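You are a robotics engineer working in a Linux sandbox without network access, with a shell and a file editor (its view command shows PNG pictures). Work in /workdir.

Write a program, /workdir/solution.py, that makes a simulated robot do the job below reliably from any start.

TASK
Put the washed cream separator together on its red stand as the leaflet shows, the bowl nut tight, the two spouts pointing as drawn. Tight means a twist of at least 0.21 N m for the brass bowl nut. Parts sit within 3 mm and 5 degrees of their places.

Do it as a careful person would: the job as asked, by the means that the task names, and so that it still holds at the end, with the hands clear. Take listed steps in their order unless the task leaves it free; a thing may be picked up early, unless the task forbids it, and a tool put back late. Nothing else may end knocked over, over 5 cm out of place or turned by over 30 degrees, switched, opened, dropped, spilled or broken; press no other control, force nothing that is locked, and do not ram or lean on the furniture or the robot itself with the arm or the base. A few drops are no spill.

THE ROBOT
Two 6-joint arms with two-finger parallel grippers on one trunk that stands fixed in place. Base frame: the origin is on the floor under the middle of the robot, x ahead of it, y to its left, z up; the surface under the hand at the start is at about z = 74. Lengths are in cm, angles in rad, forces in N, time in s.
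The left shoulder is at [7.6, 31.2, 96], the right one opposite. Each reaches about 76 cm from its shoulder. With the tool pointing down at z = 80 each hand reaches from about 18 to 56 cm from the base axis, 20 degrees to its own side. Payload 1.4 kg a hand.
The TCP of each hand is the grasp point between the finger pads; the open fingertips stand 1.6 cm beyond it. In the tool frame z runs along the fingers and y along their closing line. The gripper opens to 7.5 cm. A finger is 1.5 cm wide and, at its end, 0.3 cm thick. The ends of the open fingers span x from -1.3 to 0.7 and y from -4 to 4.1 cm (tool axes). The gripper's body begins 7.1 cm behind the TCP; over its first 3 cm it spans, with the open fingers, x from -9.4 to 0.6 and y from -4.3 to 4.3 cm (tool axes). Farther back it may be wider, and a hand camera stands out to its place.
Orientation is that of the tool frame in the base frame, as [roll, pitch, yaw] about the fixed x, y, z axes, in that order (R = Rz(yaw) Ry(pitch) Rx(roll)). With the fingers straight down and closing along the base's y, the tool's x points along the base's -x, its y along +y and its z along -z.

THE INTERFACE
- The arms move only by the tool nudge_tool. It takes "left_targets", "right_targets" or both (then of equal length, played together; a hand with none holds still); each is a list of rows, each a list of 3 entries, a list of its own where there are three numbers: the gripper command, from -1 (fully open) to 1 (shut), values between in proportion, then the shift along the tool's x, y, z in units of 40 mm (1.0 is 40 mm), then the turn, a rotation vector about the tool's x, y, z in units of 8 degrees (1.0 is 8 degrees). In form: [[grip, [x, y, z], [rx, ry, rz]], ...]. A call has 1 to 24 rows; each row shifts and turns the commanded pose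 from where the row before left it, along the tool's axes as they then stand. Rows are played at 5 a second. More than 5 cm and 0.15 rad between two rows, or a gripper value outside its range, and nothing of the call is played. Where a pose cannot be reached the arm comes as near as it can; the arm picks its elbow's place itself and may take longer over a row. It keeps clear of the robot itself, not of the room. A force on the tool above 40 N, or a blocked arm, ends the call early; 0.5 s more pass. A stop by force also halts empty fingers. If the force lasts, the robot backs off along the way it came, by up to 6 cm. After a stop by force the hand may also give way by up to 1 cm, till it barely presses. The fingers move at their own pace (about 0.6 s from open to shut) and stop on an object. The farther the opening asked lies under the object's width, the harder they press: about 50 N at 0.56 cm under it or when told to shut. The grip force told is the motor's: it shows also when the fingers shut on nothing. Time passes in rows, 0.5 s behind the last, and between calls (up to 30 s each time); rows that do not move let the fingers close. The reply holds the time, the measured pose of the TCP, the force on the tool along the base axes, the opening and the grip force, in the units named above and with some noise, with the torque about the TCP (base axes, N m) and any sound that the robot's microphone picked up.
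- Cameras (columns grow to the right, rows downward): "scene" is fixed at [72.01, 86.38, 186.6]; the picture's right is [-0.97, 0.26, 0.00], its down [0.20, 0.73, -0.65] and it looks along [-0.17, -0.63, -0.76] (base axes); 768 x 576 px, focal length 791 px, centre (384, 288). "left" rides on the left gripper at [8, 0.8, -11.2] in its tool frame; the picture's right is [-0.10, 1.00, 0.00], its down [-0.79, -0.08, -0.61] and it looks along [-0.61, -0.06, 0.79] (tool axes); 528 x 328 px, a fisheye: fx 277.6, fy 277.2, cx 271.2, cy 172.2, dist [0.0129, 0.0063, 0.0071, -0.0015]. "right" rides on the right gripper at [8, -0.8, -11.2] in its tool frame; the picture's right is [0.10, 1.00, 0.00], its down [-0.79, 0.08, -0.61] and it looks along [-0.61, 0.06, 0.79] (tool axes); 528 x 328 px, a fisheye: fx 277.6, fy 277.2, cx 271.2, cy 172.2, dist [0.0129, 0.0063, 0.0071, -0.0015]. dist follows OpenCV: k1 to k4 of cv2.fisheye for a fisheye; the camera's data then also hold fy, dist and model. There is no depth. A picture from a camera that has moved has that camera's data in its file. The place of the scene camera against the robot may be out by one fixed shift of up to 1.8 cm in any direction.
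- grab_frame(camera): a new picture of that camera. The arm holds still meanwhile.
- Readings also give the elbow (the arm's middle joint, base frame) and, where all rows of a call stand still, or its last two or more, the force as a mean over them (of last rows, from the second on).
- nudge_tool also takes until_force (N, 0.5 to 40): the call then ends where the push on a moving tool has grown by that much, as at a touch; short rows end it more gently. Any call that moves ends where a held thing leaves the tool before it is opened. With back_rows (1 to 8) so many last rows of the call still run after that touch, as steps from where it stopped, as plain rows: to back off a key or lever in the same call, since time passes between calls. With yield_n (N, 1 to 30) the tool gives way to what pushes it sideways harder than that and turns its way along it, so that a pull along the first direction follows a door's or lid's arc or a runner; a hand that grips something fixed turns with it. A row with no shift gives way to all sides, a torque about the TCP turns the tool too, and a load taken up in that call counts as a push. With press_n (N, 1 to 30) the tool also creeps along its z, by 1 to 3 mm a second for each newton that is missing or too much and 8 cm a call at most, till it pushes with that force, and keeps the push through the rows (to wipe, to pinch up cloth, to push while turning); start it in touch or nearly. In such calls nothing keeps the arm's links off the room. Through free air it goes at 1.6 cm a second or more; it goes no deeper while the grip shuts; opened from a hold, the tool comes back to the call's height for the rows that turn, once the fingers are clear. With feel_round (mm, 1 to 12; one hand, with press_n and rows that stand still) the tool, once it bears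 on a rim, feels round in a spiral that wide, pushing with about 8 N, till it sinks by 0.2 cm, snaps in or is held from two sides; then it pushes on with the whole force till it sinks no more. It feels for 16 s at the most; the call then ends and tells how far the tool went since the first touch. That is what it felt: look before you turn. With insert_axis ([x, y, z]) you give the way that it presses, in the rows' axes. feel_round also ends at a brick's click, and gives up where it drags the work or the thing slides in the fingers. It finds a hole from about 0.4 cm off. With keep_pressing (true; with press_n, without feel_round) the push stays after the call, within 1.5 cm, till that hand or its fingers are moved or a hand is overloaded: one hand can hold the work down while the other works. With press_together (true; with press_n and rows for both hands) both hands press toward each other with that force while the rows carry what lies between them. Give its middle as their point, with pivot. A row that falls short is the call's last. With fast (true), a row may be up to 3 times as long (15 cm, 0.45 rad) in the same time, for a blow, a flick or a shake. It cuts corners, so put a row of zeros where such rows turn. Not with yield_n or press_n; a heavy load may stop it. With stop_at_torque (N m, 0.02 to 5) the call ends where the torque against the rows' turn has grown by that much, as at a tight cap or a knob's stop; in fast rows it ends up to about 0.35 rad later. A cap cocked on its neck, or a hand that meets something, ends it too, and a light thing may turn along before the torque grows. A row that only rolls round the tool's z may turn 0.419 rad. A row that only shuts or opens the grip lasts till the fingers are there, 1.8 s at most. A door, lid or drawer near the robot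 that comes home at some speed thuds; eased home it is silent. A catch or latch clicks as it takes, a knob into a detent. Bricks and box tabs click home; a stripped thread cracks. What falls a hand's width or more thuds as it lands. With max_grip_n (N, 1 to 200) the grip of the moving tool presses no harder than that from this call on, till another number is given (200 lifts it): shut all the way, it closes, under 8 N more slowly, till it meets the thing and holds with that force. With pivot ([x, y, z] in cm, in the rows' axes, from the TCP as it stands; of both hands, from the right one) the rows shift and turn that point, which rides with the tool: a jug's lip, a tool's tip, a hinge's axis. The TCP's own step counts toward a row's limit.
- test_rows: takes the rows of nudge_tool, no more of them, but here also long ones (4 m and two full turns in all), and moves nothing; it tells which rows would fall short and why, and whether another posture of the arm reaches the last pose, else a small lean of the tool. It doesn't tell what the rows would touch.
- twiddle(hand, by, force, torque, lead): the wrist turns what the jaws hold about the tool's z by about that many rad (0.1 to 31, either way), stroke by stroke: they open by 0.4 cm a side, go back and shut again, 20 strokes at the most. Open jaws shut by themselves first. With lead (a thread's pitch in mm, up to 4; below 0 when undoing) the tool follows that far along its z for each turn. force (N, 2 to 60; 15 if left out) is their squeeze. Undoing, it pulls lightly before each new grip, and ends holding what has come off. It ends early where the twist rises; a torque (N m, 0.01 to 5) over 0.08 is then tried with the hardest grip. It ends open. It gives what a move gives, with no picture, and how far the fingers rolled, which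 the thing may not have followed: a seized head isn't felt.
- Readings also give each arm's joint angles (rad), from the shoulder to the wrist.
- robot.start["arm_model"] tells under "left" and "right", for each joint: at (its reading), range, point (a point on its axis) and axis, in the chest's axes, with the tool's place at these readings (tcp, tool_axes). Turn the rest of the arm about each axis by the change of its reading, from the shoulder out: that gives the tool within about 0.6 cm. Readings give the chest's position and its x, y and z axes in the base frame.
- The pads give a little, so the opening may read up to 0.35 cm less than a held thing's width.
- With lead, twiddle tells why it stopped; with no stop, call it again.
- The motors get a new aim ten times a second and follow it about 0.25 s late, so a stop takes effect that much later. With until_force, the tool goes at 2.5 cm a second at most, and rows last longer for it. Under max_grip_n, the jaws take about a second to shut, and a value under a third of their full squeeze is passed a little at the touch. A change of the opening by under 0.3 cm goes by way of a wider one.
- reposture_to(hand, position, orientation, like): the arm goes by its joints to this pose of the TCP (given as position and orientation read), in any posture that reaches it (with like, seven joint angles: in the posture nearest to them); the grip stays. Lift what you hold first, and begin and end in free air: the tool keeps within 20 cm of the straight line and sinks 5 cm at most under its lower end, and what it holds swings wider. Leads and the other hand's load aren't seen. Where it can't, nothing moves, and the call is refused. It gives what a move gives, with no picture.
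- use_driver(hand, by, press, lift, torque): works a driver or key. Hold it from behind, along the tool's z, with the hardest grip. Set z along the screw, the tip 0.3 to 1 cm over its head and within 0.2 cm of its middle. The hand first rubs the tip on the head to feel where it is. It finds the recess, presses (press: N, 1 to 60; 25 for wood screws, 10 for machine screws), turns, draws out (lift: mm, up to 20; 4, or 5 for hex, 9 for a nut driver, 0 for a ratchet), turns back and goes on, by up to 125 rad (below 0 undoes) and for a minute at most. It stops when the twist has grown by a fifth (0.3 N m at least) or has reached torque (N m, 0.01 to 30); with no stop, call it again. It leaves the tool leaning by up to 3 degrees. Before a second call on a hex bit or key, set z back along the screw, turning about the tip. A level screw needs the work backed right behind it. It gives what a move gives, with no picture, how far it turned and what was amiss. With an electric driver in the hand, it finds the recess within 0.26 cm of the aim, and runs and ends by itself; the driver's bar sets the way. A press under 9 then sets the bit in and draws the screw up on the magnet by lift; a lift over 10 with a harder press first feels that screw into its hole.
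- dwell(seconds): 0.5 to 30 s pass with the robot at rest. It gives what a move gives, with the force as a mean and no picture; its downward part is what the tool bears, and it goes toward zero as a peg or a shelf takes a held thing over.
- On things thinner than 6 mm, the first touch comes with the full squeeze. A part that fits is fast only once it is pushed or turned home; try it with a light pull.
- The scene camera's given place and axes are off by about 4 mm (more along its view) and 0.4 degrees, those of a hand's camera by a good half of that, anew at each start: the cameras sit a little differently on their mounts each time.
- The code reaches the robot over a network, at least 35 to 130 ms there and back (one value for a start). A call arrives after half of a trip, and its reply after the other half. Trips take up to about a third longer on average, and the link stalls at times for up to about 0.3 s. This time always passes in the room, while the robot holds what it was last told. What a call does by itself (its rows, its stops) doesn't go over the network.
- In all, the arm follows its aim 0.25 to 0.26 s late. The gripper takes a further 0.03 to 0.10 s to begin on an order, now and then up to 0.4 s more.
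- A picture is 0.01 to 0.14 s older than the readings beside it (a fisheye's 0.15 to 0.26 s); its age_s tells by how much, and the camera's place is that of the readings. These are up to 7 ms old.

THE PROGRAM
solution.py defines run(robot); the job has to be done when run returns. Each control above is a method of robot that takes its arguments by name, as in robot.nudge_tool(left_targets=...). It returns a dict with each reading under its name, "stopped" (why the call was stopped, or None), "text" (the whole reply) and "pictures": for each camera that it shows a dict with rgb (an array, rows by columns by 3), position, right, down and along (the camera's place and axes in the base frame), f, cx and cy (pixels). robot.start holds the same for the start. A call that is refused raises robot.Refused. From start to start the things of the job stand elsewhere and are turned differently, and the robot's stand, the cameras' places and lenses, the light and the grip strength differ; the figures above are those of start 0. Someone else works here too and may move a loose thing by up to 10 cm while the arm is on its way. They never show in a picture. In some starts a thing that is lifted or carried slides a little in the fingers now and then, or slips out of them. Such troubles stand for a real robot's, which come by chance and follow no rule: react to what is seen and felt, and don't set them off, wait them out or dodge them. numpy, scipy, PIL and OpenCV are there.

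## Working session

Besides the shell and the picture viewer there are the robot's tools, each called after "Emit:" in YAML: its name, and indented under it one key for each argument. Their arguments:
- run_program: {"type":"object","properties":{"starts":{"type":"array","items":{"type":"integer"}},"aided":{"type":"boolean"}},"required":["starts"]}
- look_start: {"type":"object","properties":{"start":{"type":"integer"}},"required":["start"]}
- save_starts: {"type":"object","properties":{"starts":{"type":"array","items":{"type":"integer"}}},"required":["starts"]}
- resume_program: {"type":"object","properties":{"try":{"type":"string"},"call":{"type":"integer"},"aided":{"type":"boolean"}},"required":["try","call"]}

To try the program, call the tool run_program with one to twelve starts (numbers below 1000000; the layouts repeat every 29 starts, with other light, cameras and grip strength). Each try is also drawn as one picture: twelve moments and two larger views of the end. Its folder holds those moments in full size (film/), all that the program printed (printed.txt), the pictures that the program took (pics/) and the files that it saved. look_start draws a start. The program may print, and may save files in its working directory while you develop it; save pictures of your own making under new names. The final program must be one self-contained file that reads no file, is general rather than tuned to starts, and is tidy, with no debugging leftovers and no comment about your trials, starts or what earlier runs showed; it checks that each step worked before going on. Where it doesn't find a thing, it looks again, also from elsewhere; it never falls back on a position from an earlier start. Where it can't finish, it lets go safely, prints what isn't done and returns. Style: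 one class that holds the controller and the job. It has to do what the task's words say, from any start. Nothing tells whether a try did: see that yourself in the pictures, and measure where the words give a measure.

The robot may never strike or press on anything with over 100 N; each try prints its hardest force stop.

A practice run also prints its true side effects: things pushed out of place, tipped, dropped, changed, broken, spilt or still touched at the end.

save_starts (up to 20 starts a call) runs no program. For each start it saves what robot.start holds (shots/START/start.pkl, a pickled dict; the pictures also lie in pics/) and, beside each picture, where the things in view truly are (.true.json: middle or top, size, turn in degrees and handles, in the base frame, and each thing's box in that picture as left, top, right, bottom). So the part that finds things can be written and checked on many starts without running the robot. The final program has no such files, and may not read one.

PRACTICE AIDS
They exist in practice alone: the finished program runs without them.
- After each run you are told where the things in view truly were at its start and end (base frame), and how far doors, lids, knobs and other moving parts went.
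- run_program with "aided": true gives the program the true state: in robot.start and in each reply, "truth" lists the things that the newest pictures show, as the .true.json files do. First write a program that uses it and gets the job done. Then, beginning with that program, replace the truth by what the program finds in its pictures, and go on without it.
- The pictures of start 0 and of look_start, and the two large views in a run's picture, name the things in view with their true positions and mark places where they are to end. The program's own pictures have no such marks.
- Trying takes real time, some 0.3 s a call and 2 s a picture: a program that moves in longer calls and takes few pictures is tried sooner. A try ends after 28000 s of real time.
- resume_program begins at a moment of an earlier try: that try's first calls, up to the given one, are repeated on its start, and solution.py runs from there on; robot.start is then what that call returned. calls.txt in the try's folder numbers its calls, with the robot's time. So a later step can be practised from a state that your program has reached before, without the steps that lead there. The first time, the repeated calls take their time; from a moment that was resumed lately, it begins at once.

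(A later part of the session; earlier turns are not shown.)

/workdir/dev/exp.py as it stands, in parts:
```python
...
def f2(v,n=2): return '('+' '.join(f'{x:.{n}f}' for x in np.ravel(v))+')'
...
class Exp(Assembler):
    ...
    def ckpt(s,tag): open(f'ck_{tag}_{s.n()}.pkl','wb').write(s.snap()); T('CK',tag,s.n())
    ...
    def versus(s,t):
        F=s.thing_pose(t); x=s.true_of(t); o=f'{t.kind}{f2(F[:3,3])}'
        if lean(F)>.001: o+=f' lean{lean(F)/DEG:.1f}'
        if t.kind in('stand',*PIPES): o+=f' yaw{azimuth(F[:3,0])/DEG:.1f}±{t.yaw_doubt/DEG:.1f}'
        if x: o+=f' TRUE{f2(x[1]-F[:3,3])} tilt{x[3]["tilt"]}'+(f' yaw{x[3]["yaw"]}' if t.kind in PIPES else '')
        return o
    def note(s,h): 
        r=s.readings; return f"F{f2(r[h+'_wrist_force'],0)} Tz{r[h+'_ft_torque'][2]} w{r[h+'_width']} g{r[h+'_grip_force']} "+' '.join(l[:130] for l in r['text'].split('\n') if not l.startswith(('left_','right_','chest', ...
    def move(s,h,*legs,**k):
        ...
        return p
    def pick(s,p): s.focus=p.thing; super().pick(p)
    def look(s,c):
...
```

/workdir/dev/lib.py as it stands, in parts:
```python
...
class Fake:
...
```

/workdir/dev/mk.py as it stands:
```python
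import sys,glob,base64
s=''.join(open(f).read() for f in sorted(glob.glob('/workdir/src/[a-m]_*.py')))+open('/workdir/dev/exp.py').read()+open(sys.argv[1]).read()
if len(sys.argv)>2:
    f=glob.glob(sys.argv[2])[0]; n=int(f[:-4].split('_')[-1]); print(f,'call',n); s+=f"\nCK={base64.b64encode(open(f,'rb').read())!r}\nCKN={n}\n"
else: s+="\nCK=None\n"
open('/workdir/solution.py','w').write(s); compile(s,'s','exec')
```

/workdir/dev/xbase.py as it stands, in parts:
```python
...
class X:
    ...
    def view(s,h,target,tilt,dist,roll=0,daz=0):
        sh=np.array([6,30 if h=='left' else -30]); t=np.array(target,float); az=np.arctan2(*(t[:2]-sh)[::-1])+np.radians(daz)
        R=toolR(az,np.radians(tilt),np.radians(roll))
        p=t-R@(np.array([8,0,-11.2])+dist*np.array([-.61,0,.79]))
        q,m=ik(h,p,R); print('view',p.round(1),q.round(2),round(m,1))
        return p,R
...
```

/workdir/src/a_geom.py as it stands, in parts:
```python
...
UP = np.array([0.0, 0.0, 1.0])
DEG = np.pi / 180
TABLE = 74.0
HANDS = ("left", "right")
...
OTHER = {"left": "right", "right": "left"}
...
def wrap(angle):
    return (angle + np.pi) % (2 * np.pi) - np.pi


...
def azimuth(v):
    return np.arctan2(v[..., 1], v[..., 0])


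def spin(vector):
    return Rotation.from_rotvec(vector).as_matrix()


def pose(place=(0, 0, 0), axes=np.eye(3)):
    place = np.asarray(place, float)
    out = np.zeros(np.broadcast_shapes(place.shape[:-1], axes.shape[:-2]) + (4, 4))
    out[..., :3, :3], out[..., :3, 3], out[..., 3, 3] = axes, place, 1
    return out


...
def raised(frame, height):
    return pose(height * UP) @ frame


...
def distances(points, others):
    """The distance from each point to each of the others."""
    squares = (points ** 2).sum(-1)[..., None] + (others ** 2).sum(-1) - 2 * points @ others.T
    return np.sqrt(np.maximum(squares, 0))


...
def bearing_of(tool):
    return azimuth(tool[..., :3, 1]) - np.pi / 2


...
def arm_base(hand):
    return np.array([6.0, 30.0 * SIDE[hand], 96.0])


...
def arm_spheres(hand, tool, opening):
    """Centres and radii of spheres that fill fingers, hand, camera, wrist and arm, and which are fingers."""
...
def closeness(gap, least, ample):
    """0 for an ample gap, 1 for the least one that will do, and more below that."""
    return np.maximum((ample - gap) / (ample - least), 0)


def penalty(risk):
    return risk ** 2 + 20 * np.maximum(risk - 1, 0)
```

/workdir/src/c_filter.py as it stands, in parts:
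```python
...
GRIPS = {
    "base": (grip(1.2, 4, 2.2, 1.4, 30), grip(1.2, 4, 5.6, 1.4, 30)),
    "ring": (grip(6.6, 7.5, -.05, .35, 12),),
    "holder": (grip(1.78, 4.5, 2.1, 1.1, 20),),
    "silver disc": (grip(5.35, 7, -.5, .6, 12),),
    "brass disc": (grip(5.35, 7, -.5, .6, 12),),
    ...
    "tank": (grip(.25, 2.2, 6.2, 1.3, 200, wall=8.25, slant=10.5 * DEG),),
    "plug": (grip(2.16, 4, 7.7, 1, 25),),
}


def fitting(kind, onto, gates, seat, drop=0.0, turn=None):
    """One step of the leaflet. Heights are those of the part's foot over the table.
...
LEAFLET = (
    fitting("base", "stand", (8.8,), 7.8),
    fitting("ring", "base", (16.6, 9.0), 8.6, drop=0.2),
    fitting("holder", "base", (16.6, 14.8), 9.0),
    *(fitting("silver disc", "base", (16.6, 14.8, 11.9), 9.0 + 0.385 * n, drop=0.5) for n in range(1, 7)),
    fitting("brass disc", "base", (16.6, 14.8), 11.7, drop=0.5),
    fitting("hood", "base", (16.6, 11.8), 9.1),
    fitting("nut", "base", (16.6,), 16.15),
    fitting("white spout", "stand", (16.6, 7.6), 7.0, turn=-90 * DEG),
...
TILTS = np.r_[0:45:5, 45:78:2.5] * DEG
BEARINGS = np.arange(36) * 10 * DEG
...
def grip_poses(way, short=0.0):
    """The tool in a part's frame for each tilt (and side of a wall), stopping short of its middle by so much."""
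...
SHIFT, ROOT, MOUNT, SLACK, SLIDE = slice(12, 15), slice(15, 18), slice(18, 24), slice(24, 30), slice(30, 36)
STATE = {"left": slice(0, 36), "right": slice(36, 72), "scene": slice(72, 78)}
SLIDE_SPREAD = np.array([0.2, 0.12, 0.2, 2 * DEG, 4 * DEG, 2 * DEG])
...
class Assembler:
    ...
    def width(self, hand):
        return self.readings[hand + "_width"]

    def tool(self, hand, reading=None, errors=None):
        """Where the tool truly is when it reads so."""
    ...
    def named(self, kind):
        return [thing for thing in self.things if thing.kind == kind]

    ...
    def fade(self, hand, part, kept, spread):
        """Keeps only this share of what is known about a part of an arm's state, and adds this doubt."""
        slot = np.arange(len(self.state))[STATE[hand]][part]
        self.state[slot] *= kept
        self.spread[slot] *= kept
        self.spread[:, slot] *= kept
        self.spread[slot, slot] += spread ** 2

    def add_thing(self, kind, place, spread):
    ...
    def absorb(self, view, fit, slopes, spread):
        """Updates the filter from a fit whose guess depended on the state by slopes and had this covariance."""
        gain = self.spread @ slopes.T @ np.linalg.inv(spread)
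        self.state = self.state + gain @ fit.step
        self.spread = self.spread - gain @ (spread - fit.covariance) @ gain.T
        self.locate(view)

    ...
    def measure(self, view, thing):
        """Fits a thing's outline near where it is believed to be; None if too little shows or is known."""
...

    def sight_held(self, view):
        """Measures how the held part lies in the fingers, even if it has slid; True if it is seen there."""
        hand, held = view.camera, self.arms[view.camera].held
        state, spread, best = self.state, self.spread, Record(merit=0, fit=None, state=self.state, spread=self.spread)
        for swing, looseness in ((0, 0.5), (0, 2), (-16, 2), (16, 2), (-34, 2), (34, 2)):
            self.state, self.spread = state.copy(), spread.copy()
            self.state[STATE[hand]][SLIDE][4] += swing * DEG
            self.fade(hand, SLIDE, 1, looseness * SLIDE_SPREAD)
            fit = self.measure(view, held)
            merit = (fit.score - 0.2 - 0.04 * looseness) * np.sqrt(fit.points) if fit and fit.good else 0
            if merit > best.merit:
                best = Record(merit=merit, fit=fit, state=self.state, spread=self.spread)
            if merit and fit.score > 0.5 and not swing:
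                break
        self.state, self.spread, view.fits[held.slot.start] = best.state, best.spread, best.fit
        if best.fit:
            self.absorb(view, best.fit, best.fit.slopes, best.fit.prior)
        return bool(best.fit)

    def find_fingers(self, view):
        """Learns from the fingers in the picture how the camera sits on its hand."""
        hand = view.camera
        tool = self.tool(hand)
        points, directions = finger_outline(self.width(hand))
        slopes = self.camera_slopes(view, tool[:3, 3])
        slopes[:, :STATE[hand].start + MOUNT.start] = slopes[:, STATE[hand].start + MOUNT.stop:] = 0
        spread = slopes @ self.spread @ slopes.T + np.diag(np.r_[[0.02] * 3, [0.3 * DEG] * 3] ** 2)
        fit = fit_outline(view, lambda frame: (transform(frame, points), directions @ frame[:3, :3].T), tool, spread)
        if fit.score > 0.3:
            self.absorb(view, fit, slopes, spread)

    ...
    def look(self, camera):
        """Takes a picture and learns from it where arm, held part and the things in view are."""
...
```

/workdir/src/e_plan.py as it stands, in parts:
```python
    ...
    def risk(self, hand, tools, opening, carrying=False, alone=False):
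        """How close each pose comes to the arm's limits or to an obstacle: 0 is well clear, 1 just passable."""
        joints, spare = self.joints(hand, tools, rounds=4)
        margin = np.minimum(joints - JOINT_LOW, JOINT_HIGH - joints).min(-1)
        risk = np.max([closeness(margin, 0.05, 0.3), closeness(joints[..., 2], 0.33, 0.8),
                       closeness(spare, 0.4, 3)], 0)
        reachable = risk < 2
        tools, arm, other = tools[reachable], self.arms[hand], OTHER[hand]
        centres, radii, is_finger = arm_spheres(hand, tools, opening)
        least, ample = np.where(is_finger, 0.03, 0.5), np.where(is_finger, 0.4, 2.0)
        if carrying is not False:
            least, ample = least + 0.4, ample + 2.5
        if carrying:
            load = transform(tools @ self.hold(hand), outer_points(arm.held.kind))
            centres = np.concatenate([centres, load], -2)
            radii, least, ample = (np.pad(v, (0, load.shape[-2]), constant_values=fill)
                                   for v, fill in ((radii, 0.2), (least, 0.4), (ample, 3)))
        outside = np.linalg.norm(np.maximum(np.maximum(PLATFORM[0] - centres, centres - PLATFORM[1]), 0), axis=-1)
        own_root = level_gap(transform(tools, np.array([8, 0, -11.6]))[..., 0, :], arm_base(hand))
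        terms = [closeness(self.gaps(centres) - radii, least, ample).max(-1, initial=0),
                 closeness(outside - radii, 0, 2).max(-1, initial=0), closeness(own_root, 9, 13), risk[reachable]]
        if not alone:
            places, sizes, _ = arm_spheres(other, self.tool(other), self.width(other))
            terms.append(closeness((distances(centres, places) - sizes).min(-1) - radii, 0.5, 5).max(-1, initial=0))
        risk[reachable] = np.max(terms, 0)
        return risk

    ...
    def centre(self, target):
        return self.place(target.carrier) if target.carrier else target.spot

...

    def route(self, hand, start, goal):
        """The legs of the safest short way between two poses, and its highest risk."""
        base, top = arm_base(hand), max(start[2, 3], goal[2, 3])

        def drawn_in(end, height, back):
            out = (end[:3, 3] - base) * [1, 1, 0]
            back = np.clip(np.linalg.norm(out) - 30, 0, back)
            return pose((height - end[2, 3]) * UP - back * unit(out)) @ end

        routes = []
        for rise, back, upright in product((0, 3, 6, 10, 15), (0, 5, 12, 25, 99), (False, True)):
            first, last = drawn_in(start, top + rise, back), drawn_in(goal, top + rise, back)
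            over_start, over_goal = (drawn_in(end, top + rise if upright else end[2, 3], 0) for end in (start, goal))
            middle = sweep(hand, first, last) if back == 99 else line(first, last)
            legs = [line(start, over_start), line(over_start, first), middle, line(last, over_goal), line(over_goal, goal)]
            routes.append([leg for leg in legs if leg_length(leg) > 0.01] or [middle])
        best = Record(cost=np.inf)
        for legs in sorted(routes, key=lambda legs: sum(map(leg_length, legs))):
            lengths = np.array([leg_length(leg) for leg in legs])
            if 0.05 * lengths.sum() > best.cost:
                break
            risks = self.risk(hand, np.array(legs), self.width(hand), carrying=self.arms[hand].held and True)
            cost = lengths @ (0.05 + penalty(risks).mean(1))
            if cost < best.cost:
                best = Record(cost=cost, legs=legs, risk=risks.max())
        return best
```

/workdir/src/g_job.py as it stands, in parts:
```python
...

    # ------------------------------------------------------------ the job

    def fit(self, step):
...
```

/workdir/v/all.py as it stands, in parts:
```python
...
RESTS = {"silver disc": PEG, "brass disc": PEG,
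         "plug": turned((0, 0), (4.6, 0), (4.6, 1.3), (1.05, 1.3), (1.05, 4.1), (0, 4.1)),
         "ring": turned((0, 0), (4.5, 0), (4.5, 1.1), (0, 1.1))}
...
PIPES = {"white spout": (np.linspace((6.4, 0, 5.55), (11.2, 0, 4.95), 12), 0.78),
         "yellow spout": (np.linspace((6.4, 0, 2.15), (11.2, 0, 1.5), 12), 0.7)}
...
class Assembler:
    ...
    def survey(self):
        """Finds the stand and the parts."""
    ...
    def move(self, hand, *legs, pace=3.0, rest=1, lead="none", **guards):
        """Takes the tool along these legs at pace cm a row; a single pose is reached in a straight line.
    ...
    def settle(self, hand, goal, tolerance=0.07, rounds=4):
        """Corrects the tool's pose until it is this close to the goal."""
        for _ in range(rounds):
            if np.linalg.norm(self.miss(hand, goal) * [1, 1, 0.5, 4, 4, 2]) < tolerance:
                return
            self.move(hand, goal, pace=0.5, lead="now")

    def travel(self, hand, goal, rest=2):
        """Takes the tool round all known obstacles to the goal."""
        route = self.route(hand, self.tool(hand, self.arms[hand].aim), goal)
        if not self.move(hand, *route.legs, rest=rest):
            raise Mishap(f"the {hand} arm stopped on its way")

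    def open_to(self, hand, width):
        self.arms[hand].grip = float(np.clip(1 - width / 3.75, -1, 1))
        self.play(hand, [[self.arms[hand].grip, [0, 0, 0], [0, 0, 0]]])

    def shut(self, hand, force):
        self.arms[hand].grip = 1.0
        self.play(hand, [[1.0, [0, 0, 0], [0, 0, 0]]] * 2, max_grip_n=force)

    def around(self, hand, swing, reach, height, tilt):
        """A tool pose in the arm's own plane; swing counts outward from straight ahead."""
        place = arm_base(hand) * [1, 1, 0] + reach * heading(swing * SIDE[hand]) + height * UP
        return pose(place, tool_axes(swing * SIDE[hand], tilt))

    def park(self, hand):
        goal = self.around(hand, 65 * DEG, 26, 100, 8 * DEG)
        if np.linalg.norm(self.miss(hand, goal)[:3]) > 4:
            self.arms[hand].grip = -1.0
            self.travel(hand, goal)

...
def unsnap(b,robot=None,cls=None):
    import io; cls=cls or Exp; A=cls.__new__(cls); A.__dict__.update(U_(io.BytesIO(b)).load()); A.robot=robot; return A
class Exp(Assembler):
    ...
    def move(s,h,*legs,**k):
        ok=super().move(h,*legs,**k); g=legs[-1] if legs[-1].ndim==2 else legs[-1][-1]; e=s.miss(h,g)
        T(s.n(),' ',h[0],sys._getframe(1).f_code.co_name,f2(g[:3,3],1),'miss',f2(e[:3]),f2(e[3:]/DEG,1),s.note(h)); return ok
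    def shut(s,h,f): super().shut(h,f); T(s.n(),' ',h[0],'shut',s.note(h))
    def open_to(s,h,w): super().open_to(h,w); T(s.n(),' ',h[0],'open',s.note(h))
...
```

```bash
cd /workdir; python - <<'E'
p='src/c_filter.py'; s=open(p).read()
a=s.index('    def sight_held'); b=s.index('    def find_fingers')
s=s[:a]+'''    def sight_held(self, view):
        """Measures how the held part lies in the fingers, even if it has slid or swung; True if it is seen there."""
        hand, held = view.camera, self.arms[view.camera].held
        state, spread, best = self.state, self.spread, Record(merit=0, fit=None, state=self.state, spread=self.spread)
        guesses = [(0, 0, 0.5)] + [(sink, swing, 2) for swing in (0, -16, 16, -34, 34) for sink in (0, 1, 2)]
        for sink, swing, looseness in guesses:
            self.state, self.spread = state.copy(), spread.copy()
            self.state[STATE[hand]][SLIDE] += np.r_[-sink * self.tool(hand)[2, :3], 0, swing * DEG, 0]
            self.fade(hand, SLIDE, 1, looseness * SLIDE_SPREAD)
            fit = self.measure(view, held)
            merit = (fit.score - 0.2 - 0.04 * looseness) * np.sqrt(fit.points) if fit and fit.good else 0
            if merit > best.merit:
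                best = Record(merit=merit, fit=fit, state=self.state, spread=self.spread)
            if merit and fit.score > 0.45 + 0.05 * looseness:
                break
        self.state, self.spread, view.fits[held.slot.start] = best.state, best.spread, best.fit
        if best.fit:
            self.absorb(view, best.fit, best.fit.slopes, best.fit.prior)
        return bool(best.fit)

'''+s[b:]
s=s.replace('''    "plug": (grip(2.16, 4, 7.7, 1, 25),),
}
''','''    "plug": (grip(2.16, 4, 7.7, 1, 25),),
}
FLANGE_GRIP = grip(7.0, 7.5, .05, 1.1, 30)
NUT_HOME, NUT_TWIST = 15.1, 0.35
''')
s=s.replace('fitting("nut", "base", (16.6,), 16.15)','fitting("nut", "base", (16.6,), 16.0)')
open(p,'w').write(s)

p='src/e_plan.py'; s=open(p).read()
s=s.replace('''            places, sizes, _ = arm_spheres(other, self.tool(other), self.width(other))
            terms.append(closeness((distances(centres, places) - sizes).min(-1) - radii, 0.5, 5).max(-1, initial=0))
''','''            terms.append(crowding(centres, radii, arm_spheres(other, self.tool(other), self.width(other))))
''')
s=s.replace('''    def route(self''','''    def plan_turning(self, base, nut):
        """The best way for one hand to steady the bowl by its flange while the other turns the nut in strokes."""
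        best, way, turns = Record(cost=np.inf), GRIPS["nut"][0], spin(BEARINGS[:, None] * UP)[:, None]
        grips = grip_poses(way)
        for hand, short in product(HANDS, (0.0, 0.7, 1.4, 2.1)):
            holds = pose(self.place(base), turns) @ grip_poses(FLANGE_GRIP, short)[TILTS > 64 * DEG]
            holding = self.risk(OTHER[hand], np.array([holds, holds @ pose(-5 * UP)]), 7.5, alone=True).max(0)
            tools = pose(np.r_[self.place(base)[:2], TABLE + NUT_HOME], turns) @ grips
            turning = self.risk(hand, np.array([tools, raised(tools, 3)]), way.opening, alone=True).max(0)
            centres, radii, _ = arm_spheres(hand, tools[turning < 1.2], way.opening)
            for hold, risk in zip(holds[holding < 1.5], holding[holding < 1.5]):
                if penalty(risk) + 1.5 * short > best.cost:
                    continue
                risks = turning.copy()
                near = crowding(centres, radii, arm_spheres(OTHER[hand], hold, 7.5))
                risks[turning < 1.2] = np.maximum(turning[turning < 1.2], near)
                for steps in range(2, 13):
                    worst = np.max([np.roll(risks, k, 0) for k in range(steps + 1)], 0)
                    costs = penalty(risk) + 1.5 * short + 2 * penalty(worst) + 12 / steps
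                    start, index = np.unravel_index(costs.argmin(), costs.shape)
                    if costs.min() < best.cost:
                        best = Record(cost=costs.min(), hand=hand, hold=pose(-self.place(base)) @ hold,
                                      grip=grips[index], start=BEARINGS[start], stroke=BEARINGS[steps])
        return best

    def route(self''')
open(p,'w').write(s)

p='src/a_geom.py'; s=open(p).read()
s=s.replace('''def penalty(risk)''','''def crowding(centres, radii, other_arm):
    """How close each set of spheres comes to the other arm."""
    places, sizes, _ = other_arm
    return closeness((distances(centres, places) - sizes).min(-1) - radii, 0.5, 4).max(-1, initial=0)


def penalty(risk)''')
open(p,'w').write(s)

p='src/g_job.py'; s=open(p).read()
s=s.replace('''    # ------------------------------------------------------------ the job
''','''    # ------------------------------------------------------------ the bowl nut

    def steady_bowl(self, hand, base, hold):
        """Grips the bowl by the flange of its base, so that it cannot spin on the stand."""
        def grasp(back=0.0):
            return pose(self.place(base)) @ hold @ pose(-back * UP)

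        self.arms[hand].grip = -1.0
        self.travel(hand, grasp(6), rest=3)
        self.look(hand)
        self.move(hand, grasp(3.5), pace=0.8, rest=3, lead="now")
        self.look(hand)
        self.settle(hand, grasp(3.5), tolerance=0.1)
        self.move(hand, grasp(), pace=0.6, lead="now", until_force=18)
        self.settle(hand, grasp(), tolerance=0.15, rounds=2)
        self.shut(hand, FLANGE_GRIP.force)

    def tighten(self):
        """Screws the nut down stroke by stroke until it takes the twist."""
        base, nut, way = self.named("base")[0], self.named("nut")[0], GRIPS["nut"][0]
        plan = self.plan_turning(base, nut)
        hand, arm = plan.hand, self.arms[plan.hand]

        def on_nut(turns, height=0.0):
            place = np.r_[self.place(base)[:2], self.place(nut)[2] + height]
            return pose(place, spin(np.multiply.outer(plan.start - turns, UP))) @ plan.grip

        self.park(hand)
        self.steady_bowl(OTHER[hand], base, plan.hold)
        arm.grip = 1 - way.opening / 3.75
        self.travel(hand, on_nut(0, 3), rest=3)
        self.look(hand)
        self.move(hand, on_nut(0), pace=0.6, lead="now", until_force=18)
        for _ in range(int(14 * np.pi / plan.stroke)):
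            self.settle(hand, on_nut(0), tolerance=0.12, rounds=2)
            self.shut(hand, way.force)
            free = self.move(hand, on_nut(np.linspace(0, plan.stroke, 13), -0.25), rest=2, stop_at_torque=NUT_TWIST)
            self.open_to(hand, way.opening)
            self.move(hand, on_nut(np.linspace(wrap(plan.start - bearing_of(self.tool(hand))), 0, 13)), rest=3)
            self.spread[nut.slot, nut.slot] += np.diag([0.03, 0.03, 0.1]) ** 2
            self.look(hand)
            if not free:
                break

    # ------------------------------------------------------------ the job
''')
open(p,'w').write(s)
E
cat > dev/s9.py <<'E'
from lib import *
def load_T(s):
    A=unsnap(open(f'../v/T_{s}.pkl','rb').read(),Fake({}),Assembler)
    for h in HANDS:
        T=A.around(h,65*DEG,26,100,8*DEG); A.readings[h+'_position']=T[:3,3]; A.readings[h+'_orientation']=Rotation.from_matrix(T[:3,:3]).as_euler('xyz')
    st=A.named('stand')[0]; A.state[st.slot][2]=TABLE
    if st.yaw_doubt>1 or s==24: st.yaw=(135 if s in (0,18,26) else 180)*DEG
    for k,p in (('nut',(25,0,74)),('plug',(*A.place(st)[:2]+(-7,12),75.7))):
        if not A.named(k): A.add_thing(k,np.array(p,float),(.1,.1,.1))
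    return A
def virtual(A,t,step):
    target=A.target(step)
    if t.resting: A.rests.append((RESTS[t.kind],np.r_[A.place(t)[:2],TABLE]))
    t.resting=False; t.fitted=True; A.state[t.slot]=[*A.centre(target)[:2],TABLE+step.seat]; t.yaw=target.yaw or 0
if __name__=='__main__':
  for s in map(int,sys.argv[1:]):
    A=load_T(s)
    for step in LEAFLET[:12]: virtual(A,[t for t in A.named(step.kind) if not t.fitted][0],step)
    t0=time.time(); b=A.named('base')[0]; p=A.plan_turning(b,A.named('nut')[0])
    if p.cost>1e9: print(s,'none'); continue
    az=lambda h:azimuth(A.place(b)-arm_base(h))
    print(s,'cost %.1f turner %s tilt %.0f from %.0f by %.0f | hold tilt %.0f askew %.0f back %.1f'%(p.cost,p.hand,np.arccos(-p.grip[2,2])/DEG,wrap(p.start-az(p.hand))/DEG,p.stroke/DEG,np.arccos(-p.hold[2,2])/DEG,wrap(bearing_of(p.hold)-az(OTHER[p.hand]))/DEG,np.hypot(*p.hold[:2,3])),'%.1fs'%(time.time()-t0))
E
cd dev; python s9.py 0 1 2 3 6 7 10 18 22 26 27 28
```

```text
0 cost 2.7 turner right tilt 15 from 71 by 90 | hold tilt 78 askew 22 back 0.7 41.9s
1 cost 2.4 turner right tilt 50 from 62 by 70 | hold tilt 75 askew -67 back 0.8 44.0s
2 cost 2.4 turner right tilt 20 from 55 by 120 | hold tilt 78 askew -45 back 0.7 26.0s
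3 cost 2.5 turner right tilt 70 from 65 by 70 | hold tilt 78 askew -60 back 0.7 25.2s
6 cost 3.0 turner right tilt 75 from 54 by 60 | hold tilt 78 askew -67 back 0.7 22.1s
7 cost 2.4 turner right tilt 25 from 59 by 100 | hold tilt 78 askew -58 back 0.7 30.6s
10 cost 2.6 turner right tilt 72 from 61 by 70 | hold tilt 78 askew -65 back 0.7 30.0s
18 cost 7.0 turner right tilt 5 from 13 by 120 | hold tilt 78 askew 2 back 2.8 4.6s
22 cost 2.2 turner right tilt 25 from 71 by 110 | hold tilt 78 askew -59 back 0.7 31.9s
26 cost 1.9 turner right tilt 0 from 9 by 120 | hold tilt 78 askew 3 back 0.7 12.6s
27 cost 2.2 turner left tilt 25 from 38 by 110 | hold tilt 78 askew 58 back 0.7 30.4s
28 cost 3.0 turner right tilt 70 from 58 by 60 | hold tilt 75 askew -63 back 0.8 22.9s
```

```bash
cd /workdir; python - <<'E'
p='src/e_plan.py'; s=open(p).read()
s=s.replace('''        grips = grip_poses(way)
        for hand, short in product(HANDS, (0.0, 0.7, 1.4, 2.1)):
            holds = pose(self.place(base), turns) @ grip_poses(FLANGE_GRIP, short)[TILTS > 64 * DEG]
''','''        grips = grip_poses(way)[::2]
        for short, hand in product((0.0, 0.7, 1.4, 2.1), HANDS):
            if best.cost < 3 + short and hand == HANDS[0]:
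                break
            holds = pose(self.place(base), turns) @ grip_poses(FLANGE_GRIP, short)[-2:]
''')
open(p,'w').write(s)
p='dev/exp.py'; s=open(p).read()
s=s.replace('''    def pick(s,p)''','''    def plan_turning(s,b,n):
        t0=time.time(); p=super().plan_turning(b,n); az=lambda h:azimuth(s.place(b)-arm_base(h)); s.focus=n
        T('TURNPLAN cost %.1f turner %s tilt %.0f from %.0f by %.0f | hold tilt %.0f askew %.0f back %.1f'%(p.cost,p.hand,np.arccos(-p.grip[2,2])/DEG,wrap(p.start-az(p.hand))/DEG,p.stroke/DEG,np.arccos(-p.hold[2,2])/DEG,wrap(bearing_of(p.hold)-az(OTHER[p.hand]))/DEG,np.hypot(*p.hold[:2,3])),'%.1fs'%(time.time()-t0)); return p
    def pick(s,p)''')
s=s.replace('''+(f' yaw{x[3]["yaw"]}' if t.kind in PIPES else '')
''','''+(f' yaw{x[3]["yaw"]}' if t.kind in (*PIPES,'nut') else '')
        if t.kind=='nut': o+=''.join(f' base{f2(b[1],1)} t{b[3]["tilt"]} y{b[3]["yaw"]}' for b in s.robot.truth if b[0]=='base')
''')
s=s.replace('''Tz{r[h+'_ft_torque'][2]} w''','''Tz{r[h+'_ft_torque'][2]}/{r[OTHER[h]+'_ft_torque'][2]} w''').replace("'stops so','truth'","'stops so','truth','left j','right j'")
open(p,'w').write(s)
E
cat > dev/k4.py <<'E'
def job(A):
    A.survey(); A.ckpt('survey')
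    for k in (0,1,10,11):
        A.fit(LEAFLET[k]); t=A.focus; A.ckpt(str(k)); print(A.versus(t))
    A.tighten(); print(A.versus(A.focus))
E
cd dev; python s9.py 1 6 18; python mk.py k4.py
```

```text
1 cost 2.4 turner right tilt 48 from 62 by 70 | hold tilt 75 askew -67 back 0.8 2.6s
6 cost 3.0 turner right tilt 78 from 54 by 60 | hold tilt 78 askew -67 back 0.7 2.0s
18 cost 7.1 turner right tilt 20 from 83 by 100 | hold tilt 78 askew 2 back 2.8 2.2s
```

Emit:
run_program:
  starts: [5,26,6,18]
  aided: true

```text
start 5: the program ran to its end; ended at 790 s after 340 calls; force stops 0; side effects: sep bowl is still touched; sep nut is still touched; picture: runs/023_start5/film.png
truly, at the start (base frame, cm): bowl base middle [48.2, -12.8, 78.4], turned 62.0 degrees; black sealing ring middle [31.8, 5.8, 75.6], turned -80.0 degrees; disc holder middle [32.8, -5.8, 76.3], turned 18.0 degrees; silver disc middle [30.4, 40.9, 77.7], turned -89.0 degrees; silver disc middle [30.5, 32.5, 77.7], turned -89.0 degrees; silver disc middle [30.9, 15.7, 77.7], turned -89.0 degrees; silver disc middle [38.8, 41.1, 77.7], turned -89.0 degrees; silver disc middle [38.9, 32.7, 77.7], turned -89.0 degrees; silver disc middle [39.1, 24.3, 77.7], turned -89.0 degrees; brass disc middle [30.7, 24.1, 78.2], turned -89.0 degrees; bowl hood middle [60.6, 5.4, 77.0], turned -150.0 degrees; white milk spout middle [54.9, 28.0, 77.3], turned 89.0 degrees; yellow cream spout middle [38.1, -32.6, 76.0], turned 10.0 degrees; blue float chamber middle [62.6, -13.6, 75.8], turned 77.0 degrees; orange float middle [52.9, -26.3, 75.0], turned -127.0 degrees; milk tank middle [70.0, -33.3, 78.2], turned -8.0 degrees
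truly, at the end (base frame, cm): bowl base middle [48.0, 2.0, 86.4], turned 76.0 degrees; black sealing ring middle [48.1, 2.8, 83.2], turned -75.0 degrees; disc holder middle [32.8, -5.8, 76.3], turned 18.0 degrees; silver disc middle [30.4, 40.9, 77.7], turned -89.0 degrees; silver disc middle [30.5, 32.5, 77.7], turned -89.0 degrees; silver disc middle [30.9, 15.7, 77.7], turned -89.0 degrees; silver disc middle [38.8, 41.1, 77.7], turned -89.0 degrees; silver disc middle [38.9, 32.7, 77.7], turned -89.0 degrees; silver disc middle [39.1, 24.3, 77.7], turned -89.0 degrees; brass disc middle [30.7, 24.1, 78.2], turned -89.0 degrees; bowl hood middle [48.0, 2.0, 86.3], turned -161.0 degrees; white milk spout middle [54.9, 28.0, 77.3], turned 89.0 degrees; yellow cream spout middle [38.1, -32.6, 76.0], turned 10.0 degrees; blue float chamber middle [62.6, -13.6, 75.8], turned 77.0 degrees; orange float middle [52.9, -26.3, 75.0], turned -127.0 degrees; milk tank middle [70.0, -33.3, 78.2], turned -8.0 degrees
base(48.38 2.97 81.87) TRUE(-0.38 0.03 -0.07) tilt0
ring(48.46 2.94 82.38) TRUE(-0.36 0.26 0.22) tilt2
hood(48.62 2.83 83.25) TRUE(-0.52 0.27 -0.15) tilt0
nut(48.62 2.70 90.05) base(48.0 3.0 81.8) t0 y80.0
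nut(48.64 2.50 89.31) base(48.0 2.0 81.2) t13 y76.0
calls 340 real 1419 cpu 242

start 26: the program ran to its end; ended at 678 s after 240 calls; force stops 0; side effects: sep bowl is still touched; sep nut is still touched; picture: runs/023_start26/film.png
truly, at the start (base frame, cm): bowl base middle [51.7, -46.8, 78.4], turned -5.0 degrees; black sealing ring middle [27.1, -22.3, 75.6], turned -131.0 degrees; disc holder middle [20.4, -28.3, 76.3], turned -143.0 degrees; silver disc middle [53.6, 3.0, 77.7], turned -134.0 degrees; silver disc middle [47.8, -3.1, 77.7], turned -134.0 degrees; silver disc middle [36.2, -15.2, 77.7], turned -134.0 degrees; silver disc middle [59.7, -2.8, 77.7], turned -134.0 degrees; silver disc middle [53.9, -8.9, 77.7], turned -134.0 degrees; silver disc middle [48.1, -14.9, 77.7], turned -134.0 degrees; brass disc middle [42.0, -9.1, 78.2], turned -134.0 degrees; bowl hood middle [60.3, -38.4, 77.0], turned -134.0 degrees; white milk spout middle [65.4, -20.6, 77.3], turned -20.0 degrees; yellow cream spout middle [16.4, -48.0, 76.0], turned -172.0 degrees; blue float chamber middle [37.6, -55.4, 75.8], turned -21.0 degrees; orange float middle [26.0, -36.2, 75.0], turned -38.0 degrees; milk tank middle [28.4, -73.7, 78.2], turned -134.0 degrees
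truly, at the end (base frame, cm): bowl base middle [39.9, -36.2, 86.4], turned -1.0 degrees; black sealing ring middle [39.6, -35.5, 83.1], turned 147.0 degrees; disc holder middle [20.4, -28.3, 76.3], turned -143.0 degrees; silver disc middle [53.6, 3.0, 77.7], turned -134.0 degrees; silver disc middle [47.8, -3.1, 77.7], turned -134.0 degrees; silver disc middle [36.2, -15.2, 77.7], turned -134.0 degrees; silver disc middle [59.7, -2.8, 77.7], turned -134.0 degrees; silver disc middle [53.9, -8.9, 77.7], turned -134.0 degrees; silver disc middle [48.1, -14.9, 77.7], turned -134.0 degrees; brass disc middle [42.0, -9.1, 78.2], turned -134.0 degrees; bowl hood middle [39.9, -36.2, 86.3], turned -166.0 degrees; white milk spout middle [65.4, -20.6, 77.3], turned -20.0 degrees; yellow cream spout middle [16.4, -48.0, 76.0], turned -172.0 degrees; blue float chamber middle [37.6, -55.4, 75.8], turned -21.0 degrees; orange float middle [26.0, -36.2, 75.0], turned -38.0 degrees; milk tank middle [28.4, -73.7, 78.2], turned -134.0 degrees
base(39.08 -35.60 82.01) TRUE(0.52 0.20 -0.21) tilt0
ring(38.81 -35.73 82.64) TRUE(0.49 0.23 -0.14) tilt4
hood(38.84 -35.60 83.51) TRUE(1.06 0.20 -0.41) tilt3
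nut(38.87 -35.70 90.03) base(39.5 -35.4 81.8) t0 y0.0
nut(39.02 -35.49 89.09) base(39.9 -36.2 81.1) t12 y-1.0
calls 240 real 1162 cpu 247

start 6: the program ran to its end; ended at 918 s after 405 calls; force stops 0; side effects: sep bowl is still touched; sep hood is still touched; picture: runs/023_start6/film.png
truly, at the start (base frame, cm): bowl base middle [62.3, 21.7, 78.4], turned 35.0 degrees; black sealing ring middle [44.6, 10.0, 75.6], turned -116.0 degrees; disc holder middle [59.3, -6.2, 76.3], turned -177.0 degrees; silver disc middle [42.3, 45.6, 77.7], turned -90.0 degrees; silver disc middle [42.3, 37.2, 77.7], turned -90.0 degrees; silver disc middle [42.3, 20.4, 77.7], turned -90.0 degrees; silver disc middle [50.7, 45.6, 77.7], turned -90.0 degrees; silver disc middle [50.7, 37.2, 77.7], turned -90.0 degrees; silver disc middle [50.7, 28.8, 77.7], turned -90.0 degrees; brass disc middle [42.3, 28.8, 78.2], turned -90.0 degrees; bowl hood middle [76.4, 23.5, 77.0], turned 4.0 degrees; white milk spout middle [64.5, 39.2, 77.3], turned -91.0 degrees; yellow cream spout middle [45.3, -31.5, 76.0], turned 110.0 degrees; blue float chamber middle [73.6, 2.4, 75.8], turned -180.0 degrees; orange float middle [42.6, -13.7, 75.0], turned 62.0 degrees; milk tank middle [67.4, -23.3, 78.2], turned -67.0 degrees
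truly, at the end (base frame, cm): bowl base middle [58.4, 9.7, 86.4], turned 18.0 degrees; black sealing ring middle [58.1, 8.5, 83.3], turned -108.0 degrees; disc holder middle [59.3, -6.2, 76.3], turned -177.0 degrees; silver disc middle [42.3, 45.6, 77.7], turned -90.0 degrees; silver disc middle [42.3, 37.2, 77.7], turned -90.0 degrees; silver disc middle [42.3, 20.4, 77.7], turned -90.0 degrees; silver disc middle [50.7, 45.6, 77.7], turned -90.0 degrees; silver disc middle [50.7, 37.2, 77.7], turned -90.0 degrees; silver disc middle [50.7, 28.8, 77.7], turned -90.0 degrees; brass disc middle [42.3, 28.8, 78.2], turned -90.0 degrees; bowl hood middle [58.5, 10.5, 86.5], turned -46.0 degrees; white milk spout middle [64.5, 39.2, 77.3], turned -91.0 degrees; yellow cream spout middle [45.3, -31.5, 76.0], turned 110.0 degrees; blue float chamber middle [73.6, 2.4, 75.8], turned -180.0 degrees; orange float middle [42.6, -13.7, 75.0], turned 62.0 degrees; milk tank middle [67.4, -23.3, 78.2], turned -67.0 degrees
base(58.27 8.64 81.99) TRUE(-0.17 -0.64 -0.19) tilt0
ring(58.46 8.59 82.45) TRUE(-0.46 -0.49 0.05) tilt2
hood(58.32 8.54 83.10) TRUE(-0.22 -0.54 0.00) tilt0
nut(58.43 8.39 90.06) base(58.1 8.0 81.8) t0 y26.0
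nut(58.79 8.20 88.53) base(58.4 9.7 80.5) t24 y18.0
calls 405 real 1415 cpu 234

start 18: the program ran to its end; ended at 470 s after 160 calls; force stops 0; side effects: sep hood is still touched; picture: runs/023_start18/film.png
truly, at the start (base frame, cm): bowl base middle [57.7, -36.1, 78.4], turned -136.0 degrees; black sealing ring middle [33.3, -29.5, 75.6], turned -128.0 degrees; disc holder middle [54.8, -46.9, 76.3], turned 150.0 degrees; silver disc middle [56.3, 0.1, 77.7], turned -131.0 degrees; silver disc middle [50.8, -6.2, 77.7], turned -131.0 degrees; silver disc middle [39.8, -18.9, 77.7], turned -131.0 degrees; silver disc middle [62.6, -5.4, 77.7], turned -131.0 degrees; silver disc middle [57.1, -11.7, 77.7], turned -131.0 degrees; silver disc middle [51.6, -18.1, 77.7], turned -131.0 degrees; brass disc middle [45.3, -12.6, 78.2], turned -131.0 degrees; bowl hood middle [66.9, -41.1, 77.0], turned -59.0 degrees; white milk spout middle [78.9, -34.4, 77.3], turned 138.0 degrees; yellow cream spout middle [18.1, -49.7, 76.0], turned -52.0 degrees; blue float chamber middle [42.7, -60.3, 75.8], turned -77.0 degrees; orange float middle [27.2, -39.4, 75.0], turned -66.0 degrees; milk tank middle [29.0, -72.1, 78.2], turned -135.0 degrees
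truly, at the end (base frame, cm): bowl base middle [43.1, -38.9, 86.2], turned -136.0 degrees; black sealing ring middle [42.4, -38.7, 83.0], turned 172.0 degrees; disc holder middle [54.8, -46.9, 76.3], turned 150.0 degrees; silver disc middle [56.3, 0.1, 77.7], turned -131.0 degrees; silver disc middle [50.8, -6.2, 77.7], turned -131.0 degrees; silver disc middle [39.8, -18.9, 77.7], turned -131.0 degrees; silver disc middle [62.6, -5.4, 77.7], turned -131.0 degrees; silver disc middle [57.1, -11.7, 77.7], turned -131.0 degrees; silver disc middle [51.6, -18.1, 77.7], turned -131.0 degrees; brass disc middle [45.3, -12.6, 78.2], turned -131.0 degrees; bowl hood middle [43.5, -39.2, 95.1], turned -48.0 degrees; white milk spout middle [78.9, -34.4, 77.3], turned 138.0 degrees; yellow cream spout middle [18.1, -49.7, 76.0], turned -52.0 degrees; blue float chamber middle [42.7, -60.3, 75.8], turned -77.0 degrees; orange float middle [27.2, -39.4, 75.0], turned -66.0 degrees; milk tank middle [29.0, -72.1, 78.2], turned -135.0 degrees
base(42.44 -39.44 82.10) TRUE(0.76 0.54 -0.30) tilt0
ring(42.49 -39.09 82.60) TRUE(-1.19 0.69 -1.40) tilt22
the hood does not go in
Traceback (most recent call last):
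  File "solution.py", line 1596, in run
    try: job(A)
         ~~~^^^
  File "solution.py", line 1602, in job
    A.fit(LEAFLET[k]); t=A.focus; A.ckpt(str(k)); print(A.versus(t))
    ~~~~~^^^^^^^^^^^^
  File "solution.py", line 1515, in fit
    raise Unfinished(step.kind)
<run_path>.Unfinished: hood

calls 160 real 836 cpu 302
```

```bash
cd /workdir; sed -n '/TURNPLAN/,$p' runs/023_start5/trace.txt | cut -c1-200 | head -42; sed -n '/TURNPLAN/,$p' runs/023_start5/trace.txt | grep LOOK | tail -n +8 | cut -d']' -f2- | cut -c1-150
```

```text
TURNPLAN cost 2.5 turner left tilt 63 from 3 by 70 | hold tilt 78 askew 52 back 0.7 2.2s
    route risk 0.47 legs 3 top 97 2.7s
123   r travel (48.6 -3.9 84.1) miss (-0.23 -0.02 0.08) (0.3 -0.3 0.5) F(-1 -0 2) Tz-0.04/0.01 w7.44 g0.1 
124 LOOK right ok 7 lost ['float0.09', 'yellow spout0.15'] True 0.54 nut(48.64 2.72 90.06) base(48.0 3.0 81.8) t0 y80.0
125   r steady_bowl (48.6 -1.4 83.5) miss (0.30 -0.08 -0.19) (-0.7 0.3 -0.4) F(-3 -2 2) Tz0.04/0.03 w7.44 g0.1 
126 LOOK right ok 5 lost ['float0.08', 'yellow spout0.14'] None - nut(48.65 2.64 90.06) base(48.0 3.0 81.8) t0 y80.0
127   r settle (48.6 -1.5 83.5) miss (-0.11 -0.03 -0.04) (0.1 0.1 -0.2) F(-3 -1 2) Tz0.04/0.0 w7.44 g0.0 
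128   r settle (48.6 -1.5 83.5) miss (0.00 0.03 0.08) (0.1 -0.1 -0.2) F(2 -1 1) Tz0.04/-0.01 w7.44 g0.0 
129   r steady_bowl (48.6 1.9 82.8) miss (-0.07 0.05 0.22) (-0.0 -0.0 -0.2) F(-3 -2 3) Tz0.01/-0.01 w7.44 g0.0 
130   r shut F(-5 -2 4) Tz-0.06/-0.01 w6.74 g30.0 
    route risk 0.64 legs 3 top 100 6.0s
132   l travel (47.5 3.3 94.5) miss (0.04 -0.17 -0.31) (-0.1 -0.2 -0.4) F(-1 1 2) Tz0.03/0.0 w4.41 g0.0 
133 LOOK left ok 3 lost [] True 0.54 nut(48.67 2.64 90.08) base(48.0 3.0 81.8) t0 y77.0
134   l tighten (47.5 3.3 91.5) miss (0.02 0.13 0.17) (0.3 0.2 0.0) F(-1 -0 2) Tz0.04/-0.01 w4.41 g0.2 
135   l settle (47.5 3.3 91.5) miss (-0.17 0.05 0.06) (-0.1 0.2 0.1) F(-2 1 -0) Tz0.05/0.04 w4.41 g0.1 
136   l settle (47.5 3.3 91.5) miss (-0.10 0.00 0.02) (0.0 0.1 -0.1) F(2 -2 -1) Tz0.05/0.0 w4.41 g0.1 
137   l shut F(1 0 0) Tz-0.05/-0.06 w2.91 g19.0 
138   l tighten (48.8 3.9 91.3) miss (0.06 -0.07 -0.09) (-0.4 -0.2 -0.5) F(-6 -0 1) Tz0.07/-0.02 w2.91 g18.0 
139   l open F(-7 0 -0) Tz0.01/0.01 w4.39 g0.0 
140   l tighten (47.5 3.3 91.5) miss (0.07 -0.11 0.03) (-0.2 0.1 0.2) F(1 -1 -2) Tz-0.06/0.02 w4.39 g0.0 
141 LOOK left ok 3 lost [] True 0.44 nut(48.66 2.66 90.08) base(48.0 3.0 81.8) t0 y77.0
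142   l shut F(1 0 0) Tz-0.08/0.02 w2.86 g18.9 
143   l tighten (48.8 3.9 91.3) miss (0.05 -0.03 -0.13) (-0.3 0.0 -0.5) F(-6 2 2) Tz0.04/0.01 w2.86 g18.5 
144   l open F(-6 0 1) Tz0.02/0.02 w4.44 g0.1 
145   l tighten (47.5 3.3 91.5) miss (0.08 -0.01 0.01) (-0.2 0.1 0.4) F(1 0 -2) Tz-0.05/0.0 w4.44 g0.0 
146 LOOK left ok 3 lost [] True 0.48 nut(48.66 2.68 90.03) base(48.0 3.0 81.8) t0 y77.0
147   l shut F(-2 1 -0) Tz-0.04/0.05 w2.91 g18.4 
148   l tighten (48.8 4.0 91.2) miss (0.02 -0.04 -0.21) (-0.2 0.1 -0.6) F(-6 1 1) Tz0.04/0.0 w2.85 g20.0 
149   l open F(-4 -0 -1) Tz0.02/0.0 w4.44 g0.0 
150   l tighten (47.5 3.3 91.5) miss (0.08 -0.15 0.07) (-0.1 -0.1 0.1) F(2 -2 -1) Tz-0.05/0.02 w4.44 g0.1 
151 LOOK left ok 3 lost [] True 0.42 nut(48.68 2.68 90.00) base(48.0 3.0 81.8) t1 y77.0
152   l settle (47.5 3.4 91.4) miss (-0.05 0.12 -0.28) (0.1 0.4 0.1) F(-3 3 -1) Tz-0.07/0.05 w4.44 g0.0 
153   l settle (47.5 3.4 91.4) miss (-0.02 0.01 -0.05) (-0.2 -0.0 -0.1) F(-2 2 1) Tz-0.05/0.05 w4.44 g0.0 
154   l shut F(-0 -0 1) Tz-0.02/0.02 w2.93 g18.5 
155   l tighten (48.8 4.0 91.2) miss (-0.01 -0.05 -0.13) (-0.5 -0.0 -0.4) F(-5 -1 1) Tz0.01/0.01 w2.93 g19.3 
156   l open F(2 -0 -0) Tz0.03/0.01 w4.42 g0.1 
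157   l tighten (47.5 3.4 91.4) miss (0.03 -0.03 0.03) (-0.1 0.1 0.1) F(-1 -0 -2) Tz-0.07/0.0 w4.42 g0.1 
158 LOOK left ok 3 lost [] True 0.50 nut(48.69 2.74 89.93) base(48.0 3.0 81.8) t0 y77.0
159   l shut F(3 -1 -0) Tz-0.01/-0.04 w2.92 g17.8 
160   l tighten (48.8 4.0 91.1) miss (0.07 -0.08 -0.30) (0.3 -0.1 -0.5) F(-6 -0 0) Tz0.04/-0.03 w2.85 g19.4 
161   l open F(-4 -1 -0) Tz0.0/-0.01 w4.46 g0.1 
162   l tighten (47.5 3.4 91.4) miss (0.14 -0.10 0.07) (-0.2 -0.1 0.2) F(-1 -0 -1) Tz-0.04/0.0 w4.46 g0.1 
 True 0.53 nut(48.71 2.73 89.94) base(48.0 3.0 81.8) t0 y77.0
 True 0.58 nut(48.70 2.75 89.90) base(48.0 3.0 81.8) t0 y77.0
 True 0.49 nut(48.72 2.74 89.87) base(48.1 3.0 81.8) t0 y77.0
 True 0.49 nut(48.70 2.69 89.92) base(48.0 2.9 81.7) t1 y76.0
 True 0.59 nut(48.71 2.69 89.84) base(48.0 3.0 81.8) t0 y76.0
 True 0.52 nut(48.73 2.69 89.82) base(48.0 3.0 81.8) t1 y76.0
 True 0.58 nut(48.76 2.64 89.77) base(48.1 3.0 81.8) t0 y76.0
 True 0.54 nut(48.74 2.65 89.81) base(48.0 3.0 81.8) t1 y76.0
 True 0.55 nut(48.78 2.65 89.74) base(48.0 3.0 81.8) t0 y76.0
 True 0.55 nut(48.80 2.65 89.72) base(48.0 3.0 81.8) t0 y76.0
 True 0.54 nut(48.77 2.63 89.68) base(48.1 3.0 81.8) t1 y76.0
 True 0.56 nut(48.75 2.64 89.69) base(48.1 3.0 81.8) t1 y76.0
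 True 0.55 nut(48.76 2.63 89.65) base(48.1 3.0 81.7) t1 y76.0
 True 0.55 nut(48.73 2.61 89.63) base(48.1 2.9 81.7) t2 y76.0
 True 0.52 nut(48.73 2.62 89.61) base(48.1 2.9 81.7) t2 y76.0
 True 0.53 nut(48.73 2.59 89.61) base(48.1 3.0 81.7) t1 y76.0
 True 0.51 nut(48.73 2.59 89.55) base(48.1 2.9 81.7) t2 y76.0
 True 0.53 nut(48.78 2.62 89.50) base(48.1 2.9 81.7) t1 y76.0
 True 0.54 nut(48.74 2.60 89.50) base(48.1 2.9 81.7) t2 y76.0
 True 0.53 nut(48.73 2.60 89.49) base(48.1 2.9 81.7) t2 y76.0
 True 0.52 nut(48.72 2.61 89.48) base(48.1 2.9 81.7) t2 y76.0
 True 0.52 nut(48.69 2.56 89.45) base(48.1 2.9 81.7) t2 y76.0
 True 0.44 nut(48.70 2.58 89.46) base(48.1 2.9 81.7) t2 y76.0
 True 0.47 nut(48.69 2.59 89.38) base(48.1 2.9 81.7) t2 y76.0
 True 0.62 nut(48.64 2.58 89.34) base(48.1 2.9 81.7) t2 y76.0
 True 0.61 nut(48.63 2.58 89.35) base(48.1 2.9 81.7) t2 y76.0
 True 0.58 nut(48.63 2.56 89.34) base(48.1 2.9 81.7) t2 y76.0
 True 0.60 nut(48.64 2.56 89.31) base(48.1 2.8 81.7) t3 y76.0
 True 0.56 nut(48.65 2.53 89.32) base(48.1 2.8 81.6) t3 y76.0
 False 0.24 nut(48.64 2.50 89.31) base(48.0 2.0 81.2) t13 y76.0
```

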